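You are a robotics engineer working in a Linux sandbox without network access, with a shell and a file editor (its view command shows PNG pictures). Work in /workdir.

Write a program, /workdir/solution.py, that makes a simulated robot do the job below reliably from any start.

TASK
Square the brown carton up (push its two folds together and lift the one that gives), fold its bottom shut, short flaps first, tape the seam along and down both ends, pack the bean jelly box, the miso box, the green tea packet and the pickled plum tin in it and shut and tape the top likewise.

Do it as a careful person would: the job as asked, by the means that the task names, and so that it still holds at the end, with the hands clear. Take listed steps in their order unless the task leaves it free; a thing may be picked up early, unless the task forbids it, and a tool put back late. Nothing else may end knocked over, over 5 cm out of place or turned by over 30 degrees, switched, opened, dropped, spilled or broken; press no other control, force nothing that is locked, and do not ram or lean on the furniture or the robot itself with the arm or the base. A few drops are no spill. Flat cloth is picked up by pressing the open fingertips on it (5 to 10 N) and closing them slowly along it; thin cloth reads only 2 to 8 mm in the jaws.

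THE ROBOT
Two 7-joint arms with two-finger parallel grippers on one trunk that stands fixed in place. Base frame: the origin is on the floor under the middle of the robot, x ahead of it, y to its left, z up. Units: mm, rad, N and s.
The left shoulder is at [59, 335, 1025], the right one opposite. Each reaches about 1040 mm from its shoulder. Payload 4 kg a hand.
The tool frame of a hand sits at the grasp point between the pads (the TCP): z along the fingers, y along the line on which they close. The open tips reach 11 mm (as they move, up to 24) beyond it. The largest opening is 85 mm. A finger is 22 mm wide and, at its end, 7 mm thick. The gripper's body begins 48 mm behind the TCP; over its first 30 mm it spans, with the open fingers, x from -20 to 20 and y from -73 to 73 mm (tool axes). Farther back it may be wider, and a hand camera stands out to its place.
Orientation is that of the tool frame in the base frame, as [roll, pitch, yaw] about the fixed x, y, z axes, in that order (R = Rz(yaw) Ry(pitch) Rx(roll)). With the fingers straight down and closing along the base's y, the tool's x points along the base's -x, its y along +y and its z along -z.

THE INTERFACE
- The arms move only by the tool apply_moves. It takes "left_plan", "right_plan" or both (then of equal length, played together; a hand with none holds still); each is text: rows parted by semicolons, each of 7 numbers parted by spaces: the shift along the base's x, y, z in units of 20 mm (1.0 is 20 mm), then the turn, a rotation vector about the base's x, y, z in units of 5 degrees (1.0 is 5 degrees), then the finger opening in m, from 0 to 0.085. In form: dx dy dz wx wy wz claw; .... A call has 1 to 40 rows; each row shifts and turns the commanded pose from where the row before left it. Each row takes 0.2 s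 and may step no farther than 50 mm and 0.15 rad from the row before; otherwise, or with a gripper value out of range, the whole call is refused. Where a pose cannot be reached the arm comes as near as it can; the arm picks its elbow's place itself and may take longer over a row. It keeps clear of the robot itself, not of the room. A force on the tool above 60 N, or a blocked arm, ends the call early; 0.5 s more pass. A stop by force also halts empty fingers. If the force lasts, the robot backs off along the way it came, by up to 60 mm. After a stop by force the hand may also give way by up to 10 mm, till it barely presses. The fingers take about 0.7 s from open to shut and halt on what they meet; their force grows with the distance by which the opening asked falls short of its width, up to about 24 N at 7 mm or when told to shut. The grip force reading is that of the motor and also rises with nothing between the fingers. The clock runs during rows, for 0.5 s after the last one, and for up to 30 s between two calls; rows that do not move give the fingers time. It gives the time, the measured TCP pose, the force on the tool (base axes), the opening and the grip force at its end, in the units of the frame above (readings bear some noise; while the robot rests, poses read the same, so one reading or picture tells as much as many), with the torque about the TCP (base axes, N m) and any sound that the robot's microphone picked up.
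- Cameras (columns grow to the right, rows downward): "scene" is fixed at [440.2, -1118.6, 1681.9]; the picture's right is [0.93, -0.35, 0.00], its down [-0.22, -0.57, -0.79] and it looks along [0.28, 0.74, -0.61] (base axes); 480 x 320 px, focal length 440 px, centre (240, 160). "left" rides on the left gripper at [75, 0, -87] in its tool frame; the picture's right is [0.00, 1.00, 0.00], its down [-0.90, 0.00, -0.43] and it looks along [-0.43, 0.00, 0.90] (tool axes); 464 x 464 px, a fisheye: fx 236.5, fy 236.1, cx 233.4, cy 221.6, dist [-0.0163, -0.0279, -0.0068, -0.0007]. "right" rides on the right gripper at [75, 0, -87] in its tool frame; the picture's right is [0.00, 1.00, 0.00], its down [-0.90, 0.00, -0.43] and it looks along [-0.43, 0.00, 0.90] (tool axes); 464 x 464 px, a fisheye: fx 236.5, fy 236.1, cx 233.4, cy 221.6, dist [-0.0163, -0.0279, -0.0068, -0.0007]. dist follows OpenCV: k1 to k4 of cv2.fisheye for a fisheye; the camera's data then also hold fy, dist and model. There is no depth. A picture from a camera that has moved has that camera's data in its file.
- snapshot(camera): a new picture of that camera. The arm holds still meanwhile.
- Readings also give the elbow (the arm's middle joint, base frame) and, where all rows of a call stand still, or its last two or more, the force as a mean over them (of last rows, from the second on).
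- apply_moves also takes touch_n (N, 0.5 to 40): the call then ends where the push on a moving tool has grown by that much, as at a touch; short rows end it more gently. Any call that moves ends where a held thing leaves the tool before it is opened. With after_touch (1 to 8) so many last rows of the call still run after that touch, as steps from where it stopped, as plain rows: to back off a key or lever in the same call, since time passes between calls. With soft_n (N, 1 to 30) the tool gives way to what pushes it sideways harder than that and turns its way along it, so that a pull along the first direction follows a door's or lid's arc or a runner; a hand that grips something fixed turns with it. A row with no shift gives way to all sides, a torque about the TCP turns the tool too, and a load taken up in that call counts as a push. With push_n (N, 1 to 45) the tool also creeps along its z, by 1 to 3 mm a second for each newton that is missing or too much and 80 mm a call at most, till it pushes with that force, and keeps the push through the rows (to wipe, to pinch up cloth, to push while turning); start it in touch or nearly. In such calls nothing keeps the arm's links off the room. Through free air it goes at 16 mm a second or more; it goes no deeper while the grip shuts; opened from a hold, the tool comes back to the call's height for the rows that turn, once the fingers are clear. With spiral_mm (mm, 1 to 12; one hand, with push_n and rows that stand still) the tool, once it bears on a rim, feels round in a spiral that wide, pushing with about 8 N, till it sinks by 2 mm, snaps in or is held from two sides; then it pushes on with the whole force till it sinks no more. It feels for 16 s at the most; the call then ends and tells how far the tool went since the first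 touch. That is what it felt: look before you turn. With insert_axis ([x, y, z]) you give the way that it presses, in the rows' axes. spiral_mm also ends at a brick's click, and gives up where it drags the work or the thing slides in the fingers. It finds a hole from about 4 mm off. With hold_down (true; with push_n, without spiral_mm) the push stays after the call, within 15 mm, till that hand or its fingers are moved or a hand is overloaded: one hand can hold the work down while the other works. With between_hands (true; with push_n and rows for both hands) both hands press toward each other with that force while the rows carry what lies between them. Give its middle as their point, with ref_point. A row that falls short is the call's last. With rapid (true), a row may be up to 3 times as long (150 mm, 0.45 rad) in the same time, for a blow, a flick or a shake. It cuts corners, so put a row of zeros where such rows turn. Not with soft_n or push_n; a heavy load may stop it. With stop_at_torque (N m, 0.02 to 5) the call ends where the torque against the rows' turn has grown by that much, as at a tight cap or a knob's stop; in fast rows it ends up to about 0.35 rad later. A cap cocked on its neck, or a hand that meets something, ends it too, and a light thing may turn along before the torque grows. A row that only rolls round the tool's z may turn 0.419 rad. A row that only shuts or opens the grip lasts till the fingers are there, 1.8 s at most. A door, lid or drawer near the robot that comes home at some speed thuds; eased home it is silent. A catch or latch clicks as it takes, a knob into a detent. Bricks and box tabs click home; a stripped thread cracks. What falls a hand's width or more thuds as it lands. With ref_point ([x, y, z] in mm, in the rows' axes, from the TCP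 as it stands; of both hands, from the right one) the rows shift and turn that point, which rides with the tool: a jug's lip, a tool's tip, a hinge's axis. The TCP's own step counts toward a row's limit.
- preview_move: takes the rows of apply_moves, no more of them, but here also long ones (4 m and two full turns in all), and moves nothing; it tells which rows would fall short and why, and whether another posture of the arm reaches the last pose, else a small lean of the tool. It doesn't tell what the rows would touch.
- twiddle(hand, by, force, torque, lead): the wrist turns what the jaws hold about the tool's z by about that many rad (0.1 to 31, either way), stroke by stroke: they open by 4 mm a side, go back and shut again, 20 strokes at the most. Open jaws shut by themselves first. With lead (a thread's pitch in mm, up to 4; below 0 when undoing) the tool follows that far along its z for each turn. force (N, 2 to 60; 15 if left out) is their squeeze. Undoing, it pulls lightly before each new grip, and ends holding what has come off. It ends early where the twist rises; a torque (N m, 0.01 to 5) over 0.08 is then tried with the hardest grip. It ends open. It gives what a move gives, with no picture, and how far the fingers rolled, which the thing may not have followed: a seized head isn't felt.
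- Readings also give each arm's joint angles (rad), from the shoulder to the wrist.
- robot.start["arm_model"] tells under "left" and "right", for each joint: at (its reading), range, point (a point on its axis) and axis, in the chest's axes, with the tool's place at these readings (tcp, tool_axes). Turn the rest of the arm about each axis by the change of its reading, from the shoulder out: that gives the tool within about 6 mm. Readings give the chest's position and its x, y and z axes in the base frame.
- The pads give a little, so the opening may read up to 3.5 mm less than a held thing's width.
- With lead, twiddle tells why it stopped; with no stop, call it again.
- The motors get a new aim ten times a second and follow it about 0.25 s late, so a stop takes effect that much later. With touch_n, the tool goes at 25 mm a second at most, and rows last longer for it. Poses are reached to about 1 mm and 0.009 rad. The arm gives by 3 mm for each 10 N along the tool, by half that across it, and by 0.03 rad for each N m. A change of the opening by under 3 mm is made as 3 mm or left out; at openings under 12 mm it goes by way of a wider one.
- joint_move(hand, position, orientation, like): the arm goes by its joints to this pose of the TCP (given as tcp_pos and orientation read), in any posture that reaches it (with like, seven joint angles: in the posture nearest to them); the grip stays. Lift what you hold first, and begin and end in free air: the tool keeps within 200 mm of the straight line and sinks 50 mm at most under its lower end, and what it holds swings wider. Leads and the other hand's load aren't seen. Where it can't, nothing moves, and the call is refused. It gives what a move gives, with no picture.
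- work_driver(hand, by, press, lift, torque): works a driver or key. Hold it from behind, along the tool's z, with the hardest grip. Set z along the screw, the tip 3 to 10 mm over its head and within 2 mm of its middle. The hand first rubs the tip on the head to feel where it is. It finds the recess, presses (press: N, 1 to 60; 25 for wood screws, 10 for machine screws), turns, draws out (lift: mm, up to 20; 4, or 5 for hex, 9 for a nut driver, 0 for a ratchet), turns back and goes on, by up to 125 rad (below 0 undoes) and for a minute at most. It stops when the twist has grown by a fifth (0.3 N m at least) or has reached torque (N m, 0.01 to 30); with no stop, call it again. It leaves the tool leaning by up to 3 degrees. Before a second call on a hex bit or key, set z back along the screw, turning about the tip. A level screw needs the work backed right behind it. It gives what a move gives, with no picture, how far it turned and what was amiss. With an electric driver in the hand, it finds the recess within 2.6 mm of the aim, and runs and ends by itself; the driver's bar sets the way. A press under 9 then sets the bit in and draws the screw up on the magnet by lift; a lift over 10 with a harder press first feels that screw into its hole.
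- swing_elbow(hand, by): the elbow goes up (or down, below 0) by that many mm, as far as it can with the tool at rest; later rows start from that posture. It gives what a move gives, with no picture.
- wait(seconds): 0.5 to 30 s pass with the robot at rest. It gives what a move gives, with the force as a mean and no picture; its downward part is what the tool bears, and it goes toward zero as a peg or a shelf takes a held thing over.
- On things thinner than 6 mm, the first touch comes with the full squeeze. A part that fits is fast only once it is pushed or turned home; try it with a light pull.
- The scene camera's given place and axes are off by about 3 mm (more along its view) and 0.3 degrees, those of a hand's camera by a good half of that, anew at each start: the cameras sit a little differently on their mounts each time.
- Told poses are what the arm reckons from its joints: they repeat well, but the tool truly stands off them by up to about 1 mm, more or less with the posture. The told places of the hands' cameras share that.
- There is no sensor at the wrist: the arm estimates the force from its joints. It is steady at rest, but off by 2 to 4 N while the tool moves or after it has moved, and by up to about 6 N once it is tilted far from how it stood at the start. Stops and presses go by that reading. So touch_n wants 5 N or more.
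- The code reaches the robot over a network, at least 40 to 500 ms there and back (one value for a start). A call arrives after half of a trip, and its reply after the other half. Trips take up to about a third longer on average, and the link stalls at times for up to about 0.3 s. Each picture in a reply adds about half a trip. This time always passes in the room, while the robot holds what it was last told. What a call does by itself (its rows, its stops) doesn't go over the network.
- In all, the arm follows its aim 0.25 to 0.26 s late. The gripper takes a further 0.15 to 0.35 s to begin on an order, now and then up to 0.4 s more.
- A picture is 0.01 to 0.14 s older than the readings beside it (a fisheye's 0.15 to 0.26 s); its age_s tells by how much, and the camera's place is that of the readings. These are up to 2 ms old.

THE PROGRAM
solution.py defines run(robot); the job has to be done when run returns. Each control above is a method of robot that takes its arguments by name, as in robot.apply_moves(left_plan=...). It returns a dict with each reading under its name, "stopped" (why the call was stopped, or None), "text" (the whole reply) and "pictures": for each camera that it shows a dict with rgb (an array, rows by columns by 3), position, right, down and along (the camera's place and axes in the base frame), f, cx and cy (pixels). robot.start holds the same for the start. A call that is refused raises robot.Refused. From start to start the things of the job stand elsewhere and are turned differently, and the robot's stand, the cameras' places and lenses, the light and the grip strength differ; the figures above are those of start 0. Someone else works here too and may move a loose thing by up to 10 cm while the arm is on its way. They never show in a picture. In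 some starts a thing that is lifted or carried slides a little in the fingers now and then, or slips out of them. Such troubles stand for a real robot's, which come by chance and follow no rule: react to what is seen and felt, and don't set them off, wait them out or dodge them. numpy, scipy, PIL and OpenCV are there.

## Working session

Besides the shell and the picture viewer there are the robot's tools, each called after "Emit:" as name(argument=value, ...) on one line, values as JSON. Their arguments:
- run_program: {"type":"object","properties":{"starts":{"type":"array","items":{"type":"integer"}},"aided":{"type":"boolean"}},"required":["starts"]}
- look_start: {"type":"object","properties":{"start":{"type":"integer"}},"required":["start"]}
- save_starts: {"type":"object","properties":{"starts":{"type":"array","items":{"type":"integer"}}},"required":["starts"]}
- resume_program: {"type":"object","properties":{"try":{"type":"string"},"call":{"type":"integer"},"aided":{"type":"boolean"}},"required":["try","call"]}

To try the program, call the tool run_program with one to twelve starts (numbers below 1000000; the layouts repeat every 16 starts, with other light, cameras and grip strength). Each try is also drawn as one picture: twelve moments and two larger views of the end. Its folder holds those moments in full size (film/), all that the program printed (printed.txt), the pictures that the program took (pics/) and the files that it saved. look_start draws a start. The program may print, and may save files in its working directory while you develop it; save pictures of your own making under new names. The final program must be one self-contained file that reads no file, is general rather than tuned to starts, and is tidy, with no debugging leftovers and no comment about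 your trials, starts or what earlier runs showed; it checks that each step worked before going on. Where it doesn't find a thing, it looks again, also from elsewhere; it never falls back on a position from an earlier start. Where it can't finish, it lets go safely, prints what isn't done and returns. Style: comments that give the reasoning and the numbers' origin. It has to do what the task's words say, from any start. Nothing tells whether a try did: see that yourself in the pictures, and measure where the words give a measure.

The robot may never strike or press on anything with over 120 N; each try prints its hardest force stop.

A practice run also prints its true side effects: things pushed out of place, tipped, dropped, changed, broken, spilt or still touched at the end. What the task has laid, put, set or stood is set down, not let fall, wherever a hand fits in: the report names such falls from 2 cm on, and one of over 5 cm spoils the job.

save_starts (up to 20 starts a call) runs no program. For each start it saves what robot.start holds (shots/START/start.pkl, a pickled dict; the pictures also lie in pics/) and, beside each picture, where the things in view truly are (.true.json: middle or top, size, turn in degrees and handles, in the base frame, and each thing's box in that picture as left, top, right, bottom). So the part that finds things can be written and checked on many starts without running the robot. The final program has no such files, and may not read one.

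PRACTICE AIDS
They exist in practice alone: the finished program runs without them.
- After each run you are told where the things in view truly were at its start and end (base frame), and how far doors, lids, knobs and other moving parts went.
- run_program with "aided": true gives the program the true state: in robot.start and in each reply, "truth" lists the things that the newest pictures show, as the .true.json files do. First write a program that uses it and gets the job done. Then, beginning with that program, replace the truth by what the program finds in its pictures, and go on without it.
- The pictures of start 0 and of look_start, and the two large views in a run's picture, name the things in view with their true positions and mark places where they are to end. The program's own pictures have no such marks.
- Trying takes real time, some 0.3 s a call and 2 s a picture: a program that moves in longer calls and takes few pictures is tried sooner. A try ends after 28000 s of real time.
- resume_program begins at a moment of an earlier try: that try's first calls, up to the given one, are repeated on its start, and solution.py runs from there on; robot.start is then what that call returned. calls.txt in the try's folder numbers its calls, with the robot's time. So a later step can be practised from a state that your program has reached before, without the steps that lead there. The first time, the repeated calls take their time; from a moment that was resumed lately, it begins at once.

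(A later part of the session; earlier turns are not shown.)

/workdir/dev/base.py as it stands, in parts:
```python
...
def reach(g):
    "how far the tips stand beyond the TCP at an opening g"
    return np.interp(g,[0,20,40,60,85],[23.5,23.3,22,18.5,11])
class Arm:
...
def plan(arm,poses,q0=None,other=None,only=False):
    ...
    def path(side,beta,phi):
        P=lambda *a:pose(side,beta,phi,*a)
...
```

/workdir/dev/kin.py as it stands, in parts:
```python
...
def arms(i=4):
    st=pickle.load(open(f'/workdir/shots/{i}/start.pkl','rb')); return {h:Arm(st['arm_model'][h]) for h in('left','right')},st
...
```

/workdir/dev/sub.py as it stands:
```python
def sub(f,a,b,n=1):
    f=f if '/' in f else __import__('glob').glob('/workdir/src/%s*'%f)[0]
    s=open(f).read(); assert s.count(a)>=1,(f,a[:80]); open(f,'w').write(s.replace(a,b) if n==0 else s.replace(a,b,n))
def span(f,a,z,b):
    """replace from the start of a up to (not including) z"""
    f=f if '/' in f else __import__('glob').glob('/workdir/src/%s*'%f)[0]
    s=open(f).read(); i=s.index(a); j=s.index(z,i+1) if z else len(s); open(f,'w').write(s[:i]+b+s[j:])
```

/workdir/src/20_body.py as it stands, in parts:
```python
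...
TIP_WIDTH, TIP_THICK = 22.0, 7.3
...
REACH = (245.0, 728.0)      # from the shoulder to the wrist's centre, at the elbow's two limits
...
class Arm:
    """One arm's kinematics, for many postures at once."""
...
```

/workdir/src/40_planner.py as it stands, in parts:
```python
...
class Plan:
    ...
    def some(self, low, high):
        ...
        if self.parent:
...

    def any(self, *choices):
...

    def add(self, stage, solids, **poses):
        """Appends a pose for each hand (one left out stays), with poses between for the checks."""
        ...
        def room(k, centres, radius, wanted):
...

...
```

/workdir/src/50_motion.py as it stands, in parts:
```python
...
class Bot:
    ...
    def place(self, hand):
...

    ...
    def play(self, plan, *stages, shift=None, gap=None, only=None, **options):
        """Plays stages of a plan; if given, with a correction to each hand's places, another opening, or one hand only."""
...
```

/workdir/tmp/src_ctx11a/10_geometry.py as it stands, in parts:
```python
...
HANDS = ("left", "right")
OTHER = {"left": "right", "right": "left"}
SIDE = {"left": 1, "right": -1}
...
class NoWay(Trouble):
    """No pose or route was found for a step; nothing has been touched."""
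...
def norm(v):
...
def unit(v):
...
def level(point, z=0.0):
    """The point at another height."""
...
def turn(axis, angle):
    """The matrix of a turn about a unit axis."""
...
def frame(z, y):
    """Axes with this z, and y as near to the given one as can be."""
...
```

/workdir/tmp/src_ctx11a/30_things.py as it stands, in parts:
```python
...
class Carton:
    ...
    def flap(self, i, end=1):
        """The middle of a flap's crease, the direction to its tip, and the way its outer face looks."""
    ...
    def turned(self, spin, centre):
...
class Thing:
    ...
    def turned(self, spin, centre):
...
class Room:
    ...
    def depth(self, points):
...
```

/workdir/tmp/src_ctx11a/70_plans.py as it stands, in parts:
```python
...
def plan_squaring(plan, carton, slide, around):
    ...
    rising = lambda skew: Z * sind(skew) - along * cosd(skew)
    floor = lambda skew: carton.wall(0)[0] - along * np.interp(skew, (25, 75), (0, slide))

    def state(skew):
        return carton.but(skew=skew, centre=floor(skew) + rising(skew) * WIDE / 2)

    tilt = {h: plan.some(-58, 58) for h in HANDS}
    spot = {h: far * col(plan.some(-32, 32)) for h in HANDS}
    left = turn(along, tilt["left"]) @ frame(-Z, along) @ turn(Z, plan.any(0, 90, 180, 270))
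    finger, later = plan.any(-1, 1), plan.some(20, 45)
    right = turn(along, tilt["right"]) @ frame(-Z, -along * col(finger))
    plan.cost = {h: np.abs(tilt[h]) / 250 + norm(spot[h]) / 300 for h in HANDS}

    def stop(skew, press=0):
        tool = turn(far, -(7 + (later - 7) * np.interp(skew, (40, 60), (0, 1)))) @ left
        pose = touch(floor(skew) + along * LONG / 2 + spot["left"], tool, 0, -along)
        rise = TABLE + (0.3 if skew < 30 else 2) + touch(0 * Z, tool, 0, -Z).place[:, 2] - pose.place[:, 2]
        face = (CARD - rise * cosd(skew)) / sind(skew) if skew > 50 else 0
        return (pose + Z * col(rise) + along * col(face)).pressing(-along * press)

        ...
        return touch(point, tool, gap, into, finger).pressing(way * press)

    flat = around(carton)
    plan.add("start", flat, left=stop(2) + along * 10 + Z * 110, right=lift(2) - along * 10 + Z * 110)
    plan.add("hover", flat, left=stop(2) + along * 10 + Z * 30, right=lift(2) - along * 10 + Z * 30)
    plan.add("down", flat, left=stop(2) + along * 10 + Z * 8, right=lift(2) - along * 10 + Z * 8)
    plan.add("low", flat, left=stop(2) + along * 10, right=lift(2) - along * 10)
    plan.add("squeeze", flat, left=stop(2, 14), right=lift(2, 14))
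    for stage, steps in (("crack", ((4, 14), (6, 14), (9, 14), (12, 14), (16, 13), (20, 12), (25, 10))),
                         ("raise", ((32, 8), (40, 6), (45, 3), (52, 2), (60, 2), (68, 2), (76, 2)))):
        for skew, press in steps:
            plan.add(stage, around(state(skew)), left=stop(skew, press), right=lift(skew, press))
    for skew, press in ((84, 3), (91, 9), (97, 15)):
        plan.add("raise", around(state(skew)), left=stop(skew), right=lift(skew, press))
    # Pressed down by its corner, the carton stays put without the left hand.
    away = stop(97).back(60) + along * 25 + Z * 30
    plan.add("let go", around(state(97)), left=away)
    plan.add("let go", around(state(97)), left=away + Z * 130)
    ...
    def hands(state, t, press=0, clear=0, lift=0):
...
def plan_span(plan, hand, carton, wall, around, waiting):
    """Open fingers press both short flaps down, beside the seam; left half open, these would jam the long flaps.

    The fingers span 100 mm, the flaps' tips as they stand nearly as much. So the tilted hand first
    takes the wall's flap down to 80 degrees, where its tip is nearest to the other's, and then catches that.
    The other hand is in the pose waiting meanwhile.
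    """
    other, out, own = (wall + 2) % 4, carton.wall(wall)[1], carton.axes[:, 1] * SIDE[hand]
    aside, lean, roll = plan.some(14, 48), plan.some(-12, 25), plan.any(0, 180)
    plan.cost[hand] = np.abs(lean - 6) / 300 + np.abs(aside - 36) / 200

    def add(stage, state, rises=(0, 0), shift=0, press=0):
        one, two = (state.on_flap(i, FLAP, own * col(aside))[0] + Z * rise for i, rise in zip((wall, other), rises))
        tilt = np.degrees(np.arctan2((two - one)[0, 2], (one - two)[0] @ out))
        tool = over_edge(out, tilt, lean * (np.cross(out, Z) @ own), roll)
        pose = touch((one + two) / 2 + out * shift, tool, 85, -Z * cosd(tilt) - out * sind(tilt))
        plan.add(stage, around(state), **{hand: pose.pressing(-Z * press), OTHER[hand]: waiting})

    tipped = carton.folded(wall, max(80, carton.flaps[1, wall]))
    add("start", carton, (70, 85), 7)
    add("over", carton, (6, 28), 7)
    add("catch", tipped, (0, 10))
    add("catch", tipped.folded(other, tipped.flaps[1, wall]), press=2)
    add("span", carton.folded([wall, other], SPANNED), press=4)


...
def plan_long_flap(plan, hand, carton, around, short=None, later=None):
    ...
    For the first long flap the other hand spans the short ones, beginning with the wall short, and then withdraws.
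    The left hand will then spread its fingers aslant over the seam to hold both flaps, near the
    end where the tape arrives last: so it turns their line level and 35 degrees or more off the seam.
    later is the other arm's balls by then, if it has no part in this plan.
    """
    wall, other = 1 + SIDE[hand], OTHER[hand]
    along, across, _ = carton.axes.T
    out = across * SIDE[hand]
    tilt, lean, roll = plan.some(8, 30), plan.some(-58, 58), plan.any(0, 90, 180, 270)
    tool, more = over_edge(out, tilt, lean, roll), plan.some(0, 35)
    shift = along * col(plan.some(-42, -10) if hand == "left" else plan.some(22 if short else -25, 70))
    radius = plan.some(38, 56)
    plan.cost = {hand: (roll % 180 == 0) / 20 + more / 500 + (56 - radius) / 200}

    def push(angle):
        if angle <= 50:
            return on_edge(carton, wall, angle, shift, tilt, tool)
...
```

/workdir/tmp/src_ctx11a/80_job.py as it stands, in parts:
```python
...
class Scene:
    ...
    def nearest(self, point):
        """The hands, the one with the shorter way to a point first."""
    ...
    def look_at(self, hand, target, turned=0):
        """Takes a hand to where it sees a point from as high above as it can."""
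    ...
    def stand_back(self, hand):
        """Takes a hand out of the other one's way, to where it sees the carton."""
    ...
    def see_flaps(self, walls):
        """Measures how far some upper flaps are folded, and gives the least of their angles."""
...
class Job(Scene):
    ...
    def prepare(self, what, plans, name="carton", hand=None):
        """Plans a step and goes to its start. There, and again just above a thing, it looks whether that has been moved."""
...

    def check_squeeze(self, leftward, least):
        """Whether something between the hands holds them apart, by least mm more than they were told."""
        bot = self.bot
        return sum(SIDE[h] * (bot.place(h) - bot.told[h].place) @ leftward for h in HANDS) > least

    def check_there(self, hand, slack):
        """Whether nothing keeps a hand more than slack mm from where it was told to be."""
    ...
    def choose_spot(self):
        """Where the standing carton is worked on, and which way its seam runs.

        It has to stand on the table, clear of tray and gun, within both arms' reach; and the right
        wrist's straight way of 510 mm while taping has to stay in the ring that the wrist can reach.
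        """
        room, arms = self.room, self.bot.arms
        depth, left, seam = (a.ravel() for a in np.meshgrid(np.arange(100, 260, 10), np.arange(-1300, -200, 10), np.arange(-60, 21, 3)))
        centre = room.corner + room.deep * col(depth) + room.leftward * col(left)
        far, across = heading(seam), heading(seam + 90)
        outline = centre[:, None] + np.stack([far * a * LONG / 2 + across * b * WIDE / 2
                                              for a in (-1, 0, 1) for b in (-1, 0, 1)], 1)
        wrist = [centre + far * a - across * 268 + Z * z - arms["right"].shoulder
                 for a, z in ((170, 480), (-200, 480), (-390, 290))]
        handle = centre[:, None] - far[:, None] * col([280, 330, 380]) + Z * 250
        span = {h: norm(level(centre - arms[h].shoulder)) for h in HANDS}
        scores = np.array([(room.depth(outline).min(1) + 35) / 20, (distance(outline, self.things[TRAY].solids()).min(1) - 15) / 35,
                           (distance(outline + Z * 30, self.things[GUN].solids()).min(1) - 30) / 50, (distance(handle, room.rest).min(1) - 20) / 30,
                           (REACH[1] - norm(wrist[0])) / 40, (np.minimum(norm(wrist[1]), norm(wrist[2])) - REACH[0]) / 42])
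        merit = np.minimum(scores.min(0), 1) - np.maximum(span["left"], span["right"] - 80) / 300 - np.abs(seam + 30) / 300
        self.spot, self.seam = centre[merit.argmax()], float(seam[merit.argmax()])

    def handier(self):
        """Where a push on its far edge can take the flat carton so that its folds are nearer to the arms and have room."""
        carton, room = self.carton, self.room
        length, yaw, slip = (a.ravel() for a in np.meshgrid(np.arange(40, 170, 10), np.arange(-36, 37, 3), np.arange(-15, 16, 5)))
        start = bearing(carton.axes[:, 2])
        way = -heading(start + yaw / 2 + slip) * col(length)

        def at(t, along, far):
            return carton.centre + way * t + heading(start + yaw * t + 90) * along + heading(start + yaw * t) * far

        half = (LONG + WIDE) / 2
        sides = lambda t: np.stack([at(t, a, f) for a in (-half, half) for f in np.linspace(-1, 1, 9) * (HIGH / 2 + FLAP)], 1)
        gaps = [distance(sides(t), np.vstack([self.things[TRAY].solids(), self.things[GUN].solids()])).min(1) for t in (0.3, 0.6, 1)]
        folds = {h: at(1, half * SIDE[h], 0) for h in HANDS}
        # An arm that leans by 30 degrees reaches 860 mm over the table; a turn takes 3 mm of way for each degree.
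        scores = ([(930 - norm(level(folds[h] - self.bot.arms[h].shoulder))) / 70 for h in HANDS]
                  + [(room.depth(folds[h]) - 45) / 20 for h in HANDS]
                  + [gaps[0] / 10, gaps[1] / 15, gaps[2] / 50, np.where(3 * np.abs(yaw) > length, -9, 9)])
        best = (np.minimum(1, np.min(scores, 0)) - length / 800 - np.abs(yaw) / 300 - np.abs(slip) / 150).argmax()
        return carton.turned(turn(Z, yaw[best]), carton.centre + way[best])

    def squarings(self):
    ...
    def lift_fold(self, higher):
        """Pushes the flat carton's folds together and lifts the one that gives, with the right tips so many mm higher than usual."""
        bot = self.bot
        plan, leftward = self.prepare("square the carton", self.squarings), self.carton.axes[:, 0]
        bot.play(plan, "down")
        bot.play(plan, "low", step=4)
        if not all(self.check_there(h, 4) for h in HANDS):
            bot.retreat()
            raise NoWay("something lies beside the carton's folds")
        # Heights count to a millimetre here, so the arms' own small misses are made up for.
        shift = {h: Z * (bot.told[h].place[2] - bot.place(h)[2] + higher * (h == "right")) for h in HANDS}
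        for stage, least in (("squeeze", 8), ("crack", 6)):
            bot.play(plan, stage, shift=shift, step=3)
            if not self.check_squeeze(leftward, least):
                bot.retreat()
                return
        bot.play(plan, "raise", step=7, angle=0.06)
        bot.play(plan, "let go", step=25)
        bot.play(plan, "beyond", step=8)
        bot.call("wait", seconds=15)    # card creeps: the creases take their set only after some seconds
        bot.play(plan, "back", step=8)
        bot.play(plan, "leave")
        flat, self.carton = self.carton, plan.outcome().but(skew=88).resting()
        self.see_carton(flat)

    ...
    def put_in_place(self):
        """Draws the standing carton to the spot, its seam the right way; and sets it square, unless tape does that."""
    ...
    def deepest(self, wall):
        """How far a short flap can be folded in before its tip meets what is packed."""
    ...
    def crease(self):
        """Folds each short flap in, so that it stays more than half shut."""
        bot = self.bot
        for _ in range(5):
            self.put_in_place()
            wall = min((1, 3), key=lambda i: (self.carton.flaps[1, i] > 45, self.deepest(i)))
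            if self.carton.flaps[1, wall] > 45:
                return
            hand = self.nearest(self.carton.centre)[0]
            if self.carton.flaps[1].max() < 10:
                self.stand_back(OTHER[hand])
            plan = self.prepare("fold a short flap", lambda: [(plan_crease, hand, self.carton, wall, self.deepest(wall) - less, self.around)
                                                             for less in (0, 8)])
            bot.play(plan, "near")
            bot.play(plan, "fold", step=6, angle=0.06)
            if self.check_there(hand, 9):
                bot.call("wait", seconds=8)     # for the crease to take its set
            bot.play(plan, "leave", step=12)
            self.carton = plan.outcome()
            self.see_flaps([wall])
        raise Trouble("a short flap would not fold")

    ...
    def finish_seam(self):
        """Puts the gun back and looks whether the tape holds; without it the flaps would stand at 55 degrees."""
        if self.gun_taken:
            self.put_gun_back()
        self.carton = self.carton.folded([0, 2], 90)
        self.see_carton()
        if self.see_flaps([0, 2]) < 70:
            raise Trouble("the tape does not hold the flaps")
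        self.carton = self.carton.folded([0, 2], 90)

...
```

```bash
cd /workdir && python3 - <<'E'
import sys; sys.path.insert(0,'dev')
from sub import *
# squaring
sub('70','''    left = turn(along, tilt["left"]) @ frame(-Z, along) @ turn(Z, plan.any(0, 90, 180, 270))
''','''    roll = plan.any(0, 90, 180, 270)
    left = turn(along, tilt["left"]) @ frame(-Z, along) @ turn(Z, roll)
    # The left fingers lean away from the fold as far as they can while their leading edge stays within 4 mm of the table.
    early = np.degrees(4 / np.where(roll % 180, TIP_WIDTH, 2 * TIP_THICK))
''')
sub('70','tool = turn(far, -(7 + (later - 7) * np.interp(skew, (40, 60), (0, 1)))) @ left','tool = turn(far, -(early + (later - early) * np.interp(skew, (40, 60), (0, 1)))) @ left')
sub('70','''(16, 13), (20, 12), (25, 10))),
                         ("raise", ((32, 8), (40, 6), (45, 3),''','''(16, 13), (20, 12), (25, 10), (32, 8), (40, 6))),
                         ("raise", ((45, 3),''')
sub('80','''    def check_squeeze(self, leftward, least):
        """Whether something between the hands holds them apart, by least mm more than they were told."""
        bot = self.bot
        return sum(SIDE[h] * (bot.place(h) - bot.told[h].place) @ leftward for h in HANDS) > least
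''','''    def check_squeeze(self, leftward, least, most):
        """Whether something between the hands holds them apart, by so many mm more than they were told."""
        bot = self.bot
        return least < sum(SIDE[h] * (bot.place(h) - bot.told[h].place) @ leftward for h in HANDS) < most
''')
sub('80','''        for stage, least in (("squeeze", 8), ("crack", 6)):
            bot.play(plan, stage, shift=shift, step=3)
            if not self.check_squeeze(leftward, least):
''','''        # A carton that is lifted without opening stays 22 mm longer than one that has opened to 40 degrees.
        for stage, least, most in (("squeeze", 8, 40), ("crack", 3, 22)):
            bot.play(plan, stage, shift=shift, step=3)
            if not self.check_squeeze(leftward, least, most):
''')
# slide
sub('80','''                  + [(room.depth(folds[h]) - 45) / 20 for h in HANDS]
''','''                  + [(room.depth(folds[h]) - 45) / 8 for h in HANDS]
''')
sub('80','''        return carton.turned(turn(Z, yaw[best]), carton.centre + way[best])
''','''        if room.depth(carton.centre + way[best]) < 45:
            raise NoWay("the hands can't get at both folds")
        return carton.turned(turn(Z, yaw[best]), carton.centre + way[best])
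''')
# spot
sub('80','''        span = {h: norm(level(centre - arms[h].shoulder)) for h in HANDS}
''','''        span = {h: norm(level(centre - arms[h].shoulder)) for h in HANDS}
        passing = np.cross(arms["right"].shoulder - arms["left"].shoulder, unit(level(centre + across * 205 - arms["left"].shoulder)))[:, 2]
''')
sub('80','''(np.minimum(norm(wrist[1]), norm(wrist[2])) - REACH[0]) / 42])''','''(np.minimum(norm(wrist[1]), norm(wrist[2])) - REACH[0]) / 42,
                           (passing - 290) / 22])''')
sub('80','''        wrist's straight way of 510 mm while taping has to stay in the ring that the wrist can reach.
''','''        wrist's straight way of 510 mm while taping has to stay in the ring that the wrist can reach.
        The left arm must get past the right shoulder to where its wrist is as it folds its long flap.
''')
sub('70','plan.some(8, 30), plan.some(-58, 58)','plan.some(16, 30), plan.some(-58, 58)')
sub('70','plan.some(14, 48), plan.some(-12, 25), plan.any(0, 180)','plan.some(20, 46), plan.some(-12, 20), plan.any(0, 180)')
E
sed -i 's/for i in sys.argv\[1\].split/for i in sys.argv[1].split/' dev/mock.py; time python3 dev/mock.py all 2
```

```text
 0 spot [ 611. -116.  740.] -42.0  | == END call 17 t=67 {'rip': 0, 'snap': 0} (12s)
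 1 spot [611. -85. 740.] -39.0  | == END call 18 t=71 {'rip': 0, 'snap': 0} (7s)
 2 spot [ 610.3 -119.   740. ] -42.0  | == END call 18 t=71 {'rip': 0, 'snap': 0} (8s)
 3 spot [ 366.7 -573.   740. ] -21.0 SLID | == END call 32 t=114 {'rip': 0, 'snap': 0} (27s)
 4 spot [608.5 -13.  740. ] -30.0  | == END call 18 t=72 {'rip': 0, 'snap': 0} (7s)
 5 spot [ 605.2 -130.   740. ] -45.0 SLID | == END call 27 t=96 {'rip': 0, 'snap': 0} (34s)
 6 spot [ 610. -140.  740.] -45.0 2:square=0.40 SLID | == END call 25 t=89 {'rip': 0, 'snap': 0} (60s)
 7 spot [ 613.3 -109.   740. ] -42.0  | == END call 18 t=71 {'rip': 0, 'snap': 0} (23s)
 8 spot [ 355.9 -508.8  740. ] -12.0 SLID SLID | == END call 33 t=112 {'rip': 0, 'snap': 0} (45s)
 9 spot [ 607. -156.  740.] -48.0  | == END call 19 t=75 {'rip': 0, 'snap': 0} (6s)
10 spot [607.2 221.9 740. ] -30.0 2:square=0.45 | == END call 15 t=61 {'rip': 0, 'snap': 0} (25s)
11 spot [651.8 249.6 740. ] -30.0 2:square=0.42 | == END call 15 t=61 {'rip': 0, 'snap': 0} (36s)
12 spot [ 366.  -575.4  740. ] -21.0 SLID | == END call 26 t=94 {'rip': 0, 'snap': 0} (12s)
13 spot [627.5 200.3 740. ] -30.0 2:square=0.43 | == END call 15 t=61 {'rip': 0, 'snap': 0} (33s)
14 spot [ 612. -130.  740.] -45.0  | == END call 20 t=78 {'rip': 0, 'snap': 0} (6s)
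15 spot [ 611.5 -150.   740. ] -48.0  | == END call 20 t=78 {'rip': 0, 'snap': 0} (5s)
real	2m58.001s
user	5m36.987s
sys	0m2.382s
```

```bash
cd /workdir && for i in 8 6 11 10; do grep -vE "^==|plan look" tmp/mock$i.txt | cut -c1-210 | grep -vE "PRINT" | head -16; echo; done
```

```text
   spot [ 355.9 -508.8  740. ] -12.0
 PLAN FAIL square the carton ['-0.90>-1.00>-0.96', '-0.93>-0.90>-0.89', '-1.06>-0.72>-0.94>-1.11']
      why: -0.90 l low5 [ -7  55 -63] s29 ; 0.22 l reach raise19 ; 0.94 r ease back39[-0.8  0.4  0.3  2.1 -0.9  0.6 -2.6]
      why: -0.89 l raise23 [ -7  40 -45] s15 ; 0.25 l reach raise19 ; 0.79 r ease beyond37[-1.   0.4  0.1  2.1 -0.7  0.7 -2.7]
      why: -0.72 l low5 [ -7  55 -63] s29 ; 0.26 l ease let go28[ 0.7  1.3 -0.3  0.9 -1.3  0.4  2.9] ; 0.59 l reach raise24
 plan slide the carton =1.00 1.00 1s ['r az-59 ln0']
 PLAN FAIL square the carton ['-0.13>-0.13>-0.13>0.09>0.09', '-0.30>-0.30>-0.10>0.04>0.19>0.25', '-0.52>-0.23>-0.07>-0.07']
      why: 0.09 l raise24 [-42 -15 -93] s15 ; 0.77 l reach back39
      why: 0.25 l raise24 [-42 -15 -93] s15 ; 0.27 l reach start0
      why: -0.07 l raise24 [-42 -15 -93] s15 ; 0.79 l reach back39
 plan slide the carton =1.00 1.00 1s ['r az-47 ln0']
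 plan square the carton =1.00 1.00 2s ['l az92 ln48', 'r az-134 ln41']

   spot [ 610. -140.  740.] -45.0
 PLAN FAIL square the carton ['-0.71>-0.44>-0.42>-0.42', '-1.02>-0.47>-0.44>-0.43', '-0.95>-0.95>-0.63>-0.46']
      why: -0.42 l low5 [7 3 8] s29 ; -0.41 l ease raise19[-0.1  1.3 -0.7  1.1 -0.2  0.5  3.3] ; 0.79 r ease raise17[-1.   1.5 -1.6  1.4  0.8  1.1  2.7]
      why: -0.43 l low5 [7 3 8] s29 ; -0.08 l ease raise19[-0.   1.3 -0.8  1.   0.   0.6  3.1] ; 0.74 r ease raise17[-1.   1.5 -1.6  1.3  0.8  1.2  2.7]
      why: -0.46 l low5 [7 3 8] s29 ; -0.24 l ease let go28[-0.1  1.2 -0.7  1.  -0.   0.9  3.2] ; 0.83 r ease raise17[-1.   1.3 -1.4  1.6  0.7  0.8  2.6]
 plan slide the carton =0.72 0.66>0.71>0.71>0.72>0.72>0.69 4s ['r az176 ln17']
 plan square the carton =0.40 -0.31>-0.18>-0.28>0.01>0.07 0.35>0.35>0.39>0.40>0.40>0.40 -0.35>-0.35>-0.35>-0.29 28s ['l az100 ln42', 'r az-90 ln41']
      why: 0.40 l low5 [-7 -4 -4] s29 ; 0.92 l ease raise21[ 0.1  1.  -0.5  1.7 -1.1  0.3  0.7]

   spot [651.8 249.6 740. ] -30.0
 plan square the carton =0.42 0.42>0.42>0.42>0.42>0.42>0.42 0.42>0.42>0.42>0.42>0.42>0.42 0.42>0.42>0.42>0.42>0.42>0.42 34s ['l az128 ln33', 'r az-111 ln59']
      why: 0.42 r raise17 [-7 21  7] s20 ; 0.80 l crack13 [-7 -3 19] s14

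   spot [607.2 221.9 740. ] -30.0
 plan square the carton =0.45 0.27>0.27>0.36>0.36>0.36>0.36 0.01>0.01>0.01>0.01>0.01 0.42>0.45>0.45>0.45>0.45>0.45 23s ['l az145 ln36', 'r az-92 ln64']
      why: 0.45 r raise17 [-7 21  7] s20 ; 0.45 l reach let go27 ; 0.53 l raise21 [ 70  12 -90] s35
```

```bash
cd /workdir && python3 - <<'E'
import sys; sys.path.insert(0,'dev')
from sub import *
sub('80','''        bot = self.bot
        for _ in range(5):
            self.put_in_place()
''','''        bot, hands = self.bot, self.nearest(self.spot)
        for _ in range(7):
            self.put_in_place()
''')
sub('80','''            hand = self.nearest(self.carton.centre)[0]
            if self.carton.flaps[1].max() < 10:
                self.stand_back(OTHER[hand])
            plan = self.prepare("fold a short flap", lambda: [(plan_crease, hand, self.carton, wall, self.deepest(wall) - less, self.around)
                                                             for less in (0, 8)])
            bot.play(plan, "near")
            bot.play(plan, "fold", step=6, angle=0.06)
            if self.check_there(hand, 9):
''','''            self.stand_back(hands[1])
            try:
                plan = self.prepare("fold a short flap", lambda: [
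                    (plan_crease, hands[0], self.carton, wall, self.deepest(wall) - less, self.around) for less in (0, 8)])
            except NoWay:
                hands.reverse()
                continue
            bot.play(plan, "near")
            bot.play(plan, "fold", step=6, angle=0.06)
            if self.check_there(hands[0], 9):
''')
sub('80','''        if self.see_flaps([0, 2]) < 70:
''','''        if self.see_flaps([0, 2]) < 68:
            self.look_at(self.nearest(self.carton.centre)[0], self.carton.centre)      # for a second look from elsewhere
''')
E
STAND=1 timeout 500 python3 dev/mock.py 13,11 8; grep -E "no route|why" tmp/mock13.txt tmp/mock11.txt | cut -c1-200
```

```text
13 spot [627.5 200.3 740. ] -30.0 SLID | == END call 109 t=310 {'rip': 0, 'snap': 0} (43s)
11 spot [651.8 249.6 740. ] -30.0 5:fold=0.57 | FAILED 5 fold the bottom's short flaps and a long one call 35 NoWay('no way to fold a long flap')  (64s)
      PLAN FAIL fold a long flap ['-0.59>0.13>0.12>0.19>0.17>0.26', '-0.12>-0.30>0.02>0.01>0.14']
           why: 0.26 apart fold13 [   0    0 -165]-[ -7 -55 -63] ; 0.26 l reach start0 ; 0.77 l ease start0[ 0.1  1.  -0.3  0.4  0.5  1.9 -1.2]
           why: 0.14 apart fold13 [   0    0 -165]-[ -7 -55 -63] ; 0.97 l catch3 [ -7 -46   7] s22 ; 0.98 r reach fold13
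tmp/mock13.txt:      why: 0.65 l reach start0 ; 0.72 l still fold4 link7 ; 0.89 l fold12 [   0    0 -165] s13
tmp/mock11.txt:      why: 0.57 l reach start0 ; 0.69 l still fold4 link7
tmp/mock11.txt:      why: 0.26 apart fold13 [   0    0 -165]-[ -7 -55 -63] ; 0.26 l reach start0 ; 0.77 l ease start0[ 0.1  1.  -0.3  0.4  0.5  1.9 -1.2]
tmp/mock11.txt:      why: 0.14 apart fold13 [   0    0 -165]-[ -7 -55 -63] ; 0.97 l catch3 [ -7 -46   7] s22 ; 0.98 r reach fold13
```

```bash
cd /workdir && python3 - <<'E'
import sys; sys.path.insert(0,'dev')
from sub import *
sub('70','add("start", carton, (70, 85), 7)','add("start", carton, (44, 60), 7)')
E
timeout 560 python3 dev/spots.py sp2 "[(11,None,0,0,s,5) for s in (1,2,3,4)]+[(11,680,220,-30,s,5) for s in (1,2)]+[(11,645,243,-27,s,7) for s in (1,2)]+[(12,None,0,0,1,7),(8,None,0,0,1,7)]"; cut -c1-170 tmp/sp2.txt
```

```text
11  652  250 -30 s1 | fs0.57* fs1.00 fl0.80*  | r 0.89 0.62 0.65 0.47 0.96 0.51 | 0.58 0.54 0.59 (66s)
        0.57 l reach start0 ; 0.57 l still fold6 link7 ; 0.84 l fold12 [   0    0 -165] s13
11  652  250 -30 s2 | fs0.71* fs0.34* fl0.88*  | r 1.00 0.54 0.00 0.42 0.68 0.56 | 0.57 0.54 0.93 (56s)
        -1.13 l fold9 [ -7 -25 -27] s13 ; -0.73 l still fold2 link5 ; 0.22 l reach start0
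        0.34 r reach leave12 ; 0.35 r fold11 [   0    0 -102] s13 ; 0.54 r ease leave12[ 1.1  1.2  0.8  0.5 -0.6  1.2 -2.8]
11  652  250 -30 s3 | fs0.66* fs1.00 no way to fold a long flap |  (48s)
        -0.28 apart fold13 [   0    0 -165]-[  7  55 -63] ; 0.38 l reach catch3 ; 0.67 l ease catch3[ 0.1  1.1 -0.6  0.5  0.8  1.9 -1.3]
        -0.09 apart fold15 [ -42  -15 -110]-[-42 -15 -93] ; 0.95 l fold10 [ -7 -46   7] s22
11  652  250 -30 s4 | fs0.78 fs1.00 fl0.44*  | r 0.98 0.59 0.61 0.00 0.77 0.82 | 0.95 0.12 0.80 (57s)
        0.44 apart fold13 [   0    0 -165]-[  7  55 -63] ; 0.91 l catch3 [ -7 -46   7] s22
11  680  220 -30 s1 |  a short flap would not fold |  (14s)
        -1.45 l still start0 link5 ; -1.44 l fold10 [  0   0 -64] s13 ; -0.21 l reach start0
        -1.77 l fold10 [   0    0 -130] s13 ; -1.67 l still leave17 link5 ; -0.30 l reach start0
11  680  220 -30 s2 | fs0.72* fs0.85 fl0.42*  | r 1.00 0.59 0.46 0.70 1.00 0.99 | 0.91 0.02 0.77 (39s)
        -1.43 l still fold6 link6 ; -0.45 l fold11 [-42 -15 -93] s13 ; -0.22 l reach start0
        0.42 apart fold13 [   0    0 -205]-[ -42   15 -110] ; 0.97 l fold10 [-7 46  7] s16 ; 0.98 r reach fold13
11  645  243 -27 s1 | fs0.34* fs1.00 no way to fold a long flap |  (53s)
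        0.28 apart fold14 [   0    0 -165]-[-42 -15 -93] ; 0.47 l reach over2 ; 0.92 l ease catch3[ 0.2  1.1 -0.3  0.5  0.5  1.9 -1.3]
        -0.23 apart fold13 [-42 -15 -93]-[ -6  10 -16] ; 0.97 l catch3 [ -7 -46   7] s22
11  645  243 -27 s2 | fs0.36* fs1.00 fl0.89* fl1.00 st1.00 tt1.00 ts0.96  | r 1.00 0.80 0.27 0.65 0.00 0.93 | 0.70 0.59 1.00 (52s)
        -0.35 r fold11 [   0    0 -102] s13 ; 0.19 r reach leave12
        0.36 l reach start0 ; 0.44 l still fold6 link7 ; 0.68 l fold11 [  58   34 -152] s13
12  366 -575 -21 s1 | fs1.00 fs1.00 fl0.78 fl1.00 tt1.00 ts0.69  | l 1.00 0.13 0.03 0.31 0.00 0.86 | 0.66 0.51 0.38 (40s)
        0.69 l reach make way15 ; 0.75 l ease leave54[ 1.2  1.  -0.1  0.9  0.5  0.2  2.6] ; 0.76 apart start0 [   0    0 -250]-link0
 8  356 -509 -12 s1 | fs1.00 fs1.00 fl0.94 fl1.00 tt1.00 ts0.92  | l 1.00 0.20 0.95 0.70 0.03 0.63 | 0.24 0.68 0.65 (18s)
```

```bash
cd /workdir
python3 dev/build.py && (nohup sh -c 'for i in 1 2 3 4 5 6; do sleep 240; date; ps -eo pcpu,time,rss,user,args --sort=-pcpu | head -16 | cut -c1-130; done' > tmp/cpu.txt 2>&1 &)
```

```text
(no output)
```

Emit:
run_program(starts=[403,408,412,410,411,413,401,402,405,406,407,415], aided=true)

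```text
start 403: the program ran to its end; ended at 957 s after 259 calls; force stops 0; side effects: none; picture: runs/065_start403/film.png
truly, at the start (base frame, mm): bean jelly box middle [642.0, -309.0, 758.0], turned -26.0 degrees; brown carton inside top [391.0, -584.0, 818.0], turned -150.0 degrees; miso box middle [572.0, -361.0, 764.0], turned -26.0 degrees; green tea packet middle [535.0, -435.0, 762.0], turned -26.0 degrees; pickled plum tin middle [638.0, -443.0, 765.0], turned -26.0 degrees; brown carton left wall middle [444.0, -604.0, 748.0], turned to 2.0 degrees (shut 90.0, open 0.0); brown carton left bottom flap middle [401.0, -531.0, 748.0], turned to 0.0 degrees (shut 90.0, open 0.0); brown carton left top flap middle [487.0, -678.0, 748.0], turned to 0.0 degrees (shut 90.0, open 0.0); brown carton front bottom flap middle [369.0, -545.0, 742.0], turned to 0.0 degrees (shut 90.0, open 0.0); brown carton front top flap middle [459.0, -699.0, 742.0], turned to 0.0 degrees (shut 90.0, open 0.0); green tray middle [606.0, -383.0, 747.0], turned -26.0 degrees; brown carton back wall middle [284.0, -698.0, 751.0], turned to 178.0 degrees (shut 90.0, open 0.0); brown carton back bottom flap middle [240.0, -621.0, 751.0], turned to 0.0 degrees (shut 90.0, open 0.0); brown carton back top flap middle [329.0, -775.0, 751.0], turned to 0.0 degrees (shut 90.0, open 0.0); brown carton right bottom flap middle [211.0, -642.0, 744.0], turned to -0.0 degrees (shut 90.0, open 0.0); tea towel middle [798.0, -539.0, 757.0], its own corners [[915.0, -476.0, 741.0], [830.0, -522.0, 741.0], [655.0, -527.0, 741.0], [831.0, -652.0, 741.0]], 30% lying open
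truly, at the end (base frame, mm): brown carton middle [413.0, -465.0, 742.0], turned -129.0 degrees; bean jelly box middle [690.0, -292.0, 758.0], turned -36.0 degrees; brown carton inside top [378.0, -437.0, 818.0], turned -129.0 degrees; miso box middle [611.0, -331.0, 764.0], turned -36.0 degrees; green tea packet middle [563.0, -396.0, 762.0], turned -37.0 degrees; pickled plum tin middle [663.0, -423.0, 765.0], turned -37.0 degrees; brown carton left wall middle [435.0, -438.0, 748.0], turned to 2.0 degrees (shut 90.0, open 0.0); brown carton left bottom flap middle [369.0, -385.0, 748.0], turned to 0.2 degrees (shut 90.0, open 0.0); brown carton left top flap middle [501.0, -491.0, 748.0], turned to 0.2 degrees (shut 90.0, open 0.0); brown carton front bottom flap middle [344.0, -410.0, 742.0], turned to 0.0 degrees (shut 90.0, open 0.0); brown carton right wall middle [297.0, -610.0, 744.0], turned to 2.0 degrees (shut 90.0, open 0.0); brown carton front top flap middle [482.0, -521.0, 742.0], turned to 0.1 degrees (shut 90.0, open 0.0); brown carton back wall middle [319.0, -582.0, 751.0], turned to 178.0 degrees (shut 90.0, open 0.0); brown carton right top flap middle [363.0, -663.0, 744.0], turned to -0.0 degrees (shut 90.0, open 0.0); brown carton back bottom flap middle [250.0, -526.0, 750.0], turned to 0.6 degrees (shut 90.0, open 0.0); brown carton back top flap middle [388.0, -638.0, 751.0], turned to 0.4 degrees (shut 90.0, open 0.0)
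truly, parts that move: brown carton left wall turns from 90 (shut) to 0 (open) degrees: 2 at the start, 2 to 2.2 on the way, 2 at the end; brown carton left bottom flap turns from 90 (shut) to 0 (open) degrees: 0 at the start, 0 to 0.2 on the way, 0.2 at the end; brown carton left top flap turns from 90 (shut) to 0 (open) degrees: 0 at the start, 0 to 0.2 on the way, 0.2 at the end; brown carton front bottom flap turns from 90 (shut) to 0 (open) degrees: 0 at the start, 0 to 0.1 on the way, 0 at the end; brown carton front top flap turns from 90 (shut) to 0 (open) degrees: 0 at the start, 0 to 0.1 on the way, 0.1 at the end; brown carton back wall turns from 90 (shut) to 0 (open) degrees: 178 at the start, 177.8 to 178 on the way, 178 at the end; brown carton back bottom flap turns from 90 (shut) to 0 (open) degrees: 0 at the start, 0 to 0.6 on the way, 0.6 at the end; brown carton back top flap turns from 90 (shut) to 0 (open) degrees: 0 at the start, 0 to 0.4 on the way, 0.4 at the end

start 408: the program ran to its end; ended at 701 s after 183 calls; force stops 0; side effects: none; picture: runs/065_start408/film.png
truly, at the start (base frame, mm): bean jelly box middle [666.0, -284.0, 758.0], turned -57.0 degrees; brown carton inside top [398.0, -538.0, 818.0], turned -159.0 degrees; miso box middle [579.0, -293.0, 764.0], turned -57.0 degrees; green tea packet middle [510.0, -338.0, 762.0], turned -57.0 degrees; pickled plum tin middle [594.0, -398.0, 765.0], turned -57.0 degrees; brown carton left bottom flap middle [416.0, -488.0, 748.0], turned to 0.0 degrees (shut 90.0, open 0.0); brown carton front bottom flap middle [382.0, -497.0, 742.0], turned to 0.0 degrees (shut 90.0, open 0.0); brown carton left wall middle [447.0, -567.0, 748.0], turned to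 2.0 degrees (shut 90.0, open 0.0); brown carton left top flap middle [478.0, -646.0, 748.0], turned to 0.0 degrees (shut 90.0, open 0.0); green tray middle [598.0, -329.0, 747.0], turned -57.0 degrees; brown carton back bottom flap middle [242.0, -552.0, 751.0], turned to 0.0 degrees (shut 90.0, open 0.0); brown carton front top flap middle [447.0, -663.0, 742.0], turned to 0.0 degrees (shut 90.0, open 0.0); brown carton back wall middle [275.0, -635.0, 751.0], turned to 178.0 degrees (shut 90.0, open 0.0); brown carton right bottom flap middle [211.0, -569.0, 744.0], turned to -0.0 degrees (shut 90.0, open 0.0); brown carton back top flap middle [307.0, -717.0, 751.0], turned to 0.0 degrees (shut 90.0, open 0.0)
truly, at the end (base frame, mm): brown carton middle [418.0, -436.0, 866.0], turned 170.0 degrees; bean jelly box middle [666.0, -284.0, 758.0], turned -57.0 degrees; brown carton inside top [405.0, -511.0, 911.0], turned 170.0 degrees; miso box middle [579.0, -293.0, 764.0], turned -57.0 degrees; green tea packet middle [510.0, -338.0, 762.0], turned -57.0 degrees; pickled plum tin middle [594.0, -398.0, 765.0], turned -57.0 degrees; brown carton back bottom flap middle [389.0, -562.0, 947.0], turned to 38.8 degrees (shut 90.0, open 0.0); brown carton front bottom flap middle [413.0, -466.0, 940.0], turned to 52.9 degrees (shut 90.0, open 0.0); brown carton right bottom flap middle [329.0, -499.0, 914.0], turned to 88.4 degrees (shut 90.0, open 0.0); brown carton right wall middle [292.0, -491.0, 866.0], turned to 87.6 degrees (shut 90.0, open 0.0); brown carton left bottom flap middle [475.0, -522.0, 914.0], turned to 88.7 degrees (shut 90.0, open 0.0); brown carton back wall middle [385.0, -586.0, 866.0], turned to 92.4 degrees (shut 90.0, open 0.0); brown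 carton right top flap middle [292.0, -491.0, 782.0], turned to -0.0 degrees (shut 90.0, open 0.0); brown carton back top flap middle [385.0, -585.0, 778.0], turned to 0.5 degrees (shut 90.0, open 0.0); brown carton left top flap middle [512.0, -531.0, 782.0], turned to 0.0 degrees (shut 90.0, open 0.0); green tray middle [598.0, -329.0, 747.0], turned -57.0 degrees
truly, parts that move: brown carton left bottom flap turns from 90 (shut) to 0 (open) degrees: 0 at the start, 0 to 117.3 on the way, 88.7 at the end; brown carton front bottom flap turns from 90 (shut) to 0 (open) degrees: 0 at the start, -0.3 to 90.6 on the way, 52.9 at the end; brown carton left wall turns from 90 (shut) to 0 (open) degrees: 2 at the start, 2 to 135.1 on the way, 87.6 at the end; brown carton left top flap turns from 90 (shut) to 0 (open) degrees: 0 at the start, 0 to 0 on the way, 0 at the end; brown carton back bottom flap turns from 90 (shut) to 0 (open) degrees: 0 at the start, 0 to 68.2 on the way, 38.8 at the end; brown carton front top flap turns from 90 (shut) to 0 (open) degrees: 0 at the start, 0 to 3.9 on the way, 1.4 at the end; brown carton back wall turns from 90 (shut) to 0 (open) degrees: 178 at the start, 45 to 178 on the way, 92.4 at the end; brown carton right bottom flap turns from 90 (shut) to 0 (open) degrees: -0 at the start, -0 to 117.1 on the way, 88.4 at the end

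start 412: the program ran to its end; ended at 503 s after 140 calls; force stops 0; side effects: none; picture: runs/065_start412/film.png
truly, at the start (base frame, mm): bean jelly box middle [600.0, -434.0, 758.0], turned -138.0 degrees; brown carton inside top [362.0, -600.0, 818.0], turned -161.0 degrees; miso box middle [578.0, -349.0, 764.0], turned -138.0 degrees; green tea packet middle [523.0, -288.0, 762.0], turned -138.0 degrees; pickled plum tin middle [477.0, -380.0, 765.0], turned -138.0 degrees; brown carton left bottom flap middle [382.0, -550.0, 748.0], turned to 0.0 degrees (shut 90.0, open 0.0); brown carton front bottom flap middle [347.0, -558.0, 742.0], turned to 0.0 degrees (shut 90.0, open 0.0); brown carton left wall middle [410.0, -630.0, 748.0], turned to 2.0 degrees (shut 90.0, open 0.0); brown carton back bottom flap middle [206.0, -607.0, 751.0], turned to 0.0 degrees (shut 90.0, open 0.0); brown carton back wall middle [235.0, -691.0, 751.0], turned to 178.0 degrees (shut 90.0, open 0.0); brown carton right bottom flap middle [174.0, -622.0, 744.0], turned to -0.0 degrees (shut 90.0, open 0.0); brown carton left top flap middle [438.0, -710.0, 748.0], turned to 0.0 degrees (shut 90.0, open 0.0); green tray middle [545.0, -373.0, 747.0], turned -138.0 degrees; brown carton front top flap middle [406.0, -726.0, 742.0], turned to 0.0 degrees (shut 90.0, open 0.0); brown carton back top flap middle [264.0, -775.0, 751.0], turned to 0.0 degrees (shut 90.0, open 0.0)
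truly, at the end (base frame, mm): brown carton middle [496.0, -546.0, 866.0], turned 157.0 degrees; bean jelly box middle [600.0, -434.0, 758.0], turned -138.0 degrees; brown carton inside top [466.0, -617.0, 911.0], turned 157.0 degrees; miso box middle [578.0, -349.0, 764.0], turned -138.0 degrees; green tea packet middle [523.0, -288.0, 762.0], turned -138.0 degrees; pickled plum tin middle [477.0, -380.0, 765.0], turned -138.0 degrees; brown carton front bottom flap middle [496.0, -546.0, 955.0], turned to -0.1 degrees (shut 90.0, open 0.0); brown carton left bottom flap middle [533.0, -644.0, 927.0], turned to 69.3 degrees (shut 90.0, open 0.0); brown carton right bottom flap middle [368.0, -576.0, 950.0], turned to 15.2 degrees (shut 90.0, open 0.0); brown carton back bottom flap middle [429.0, -685.0, 955.0], turned to 0.0 degrees (shut 90.0, open 0.0); brown carton left wall middle [565.0, -660.0, 866.0], turned to 87.2 degrees (shut 90.0, open 0.0); brown carton right wall middle [359.0, -572.0, 866.0], turned to 87.2 degrees (shut 90.0, open 0.0); brown carton back wall middle [429.0, -685.0, 866.0], turned to 92.8 degrees (shut 90.0, open 0.0); brown carton front top flap middle [495.0, -547.0, 778.0], turned to 0.6 degrees (shut 90.0, open 0.0); brown carton left top flap middle [565.0, -660.0, 782.0], turned to -0.0 degrees (shut 90.0, open 0.0); brown carton right top flap middle [359.0, -572.0, 782.0], turned to -0.0 degrees (shut 90.0, open 0.0)
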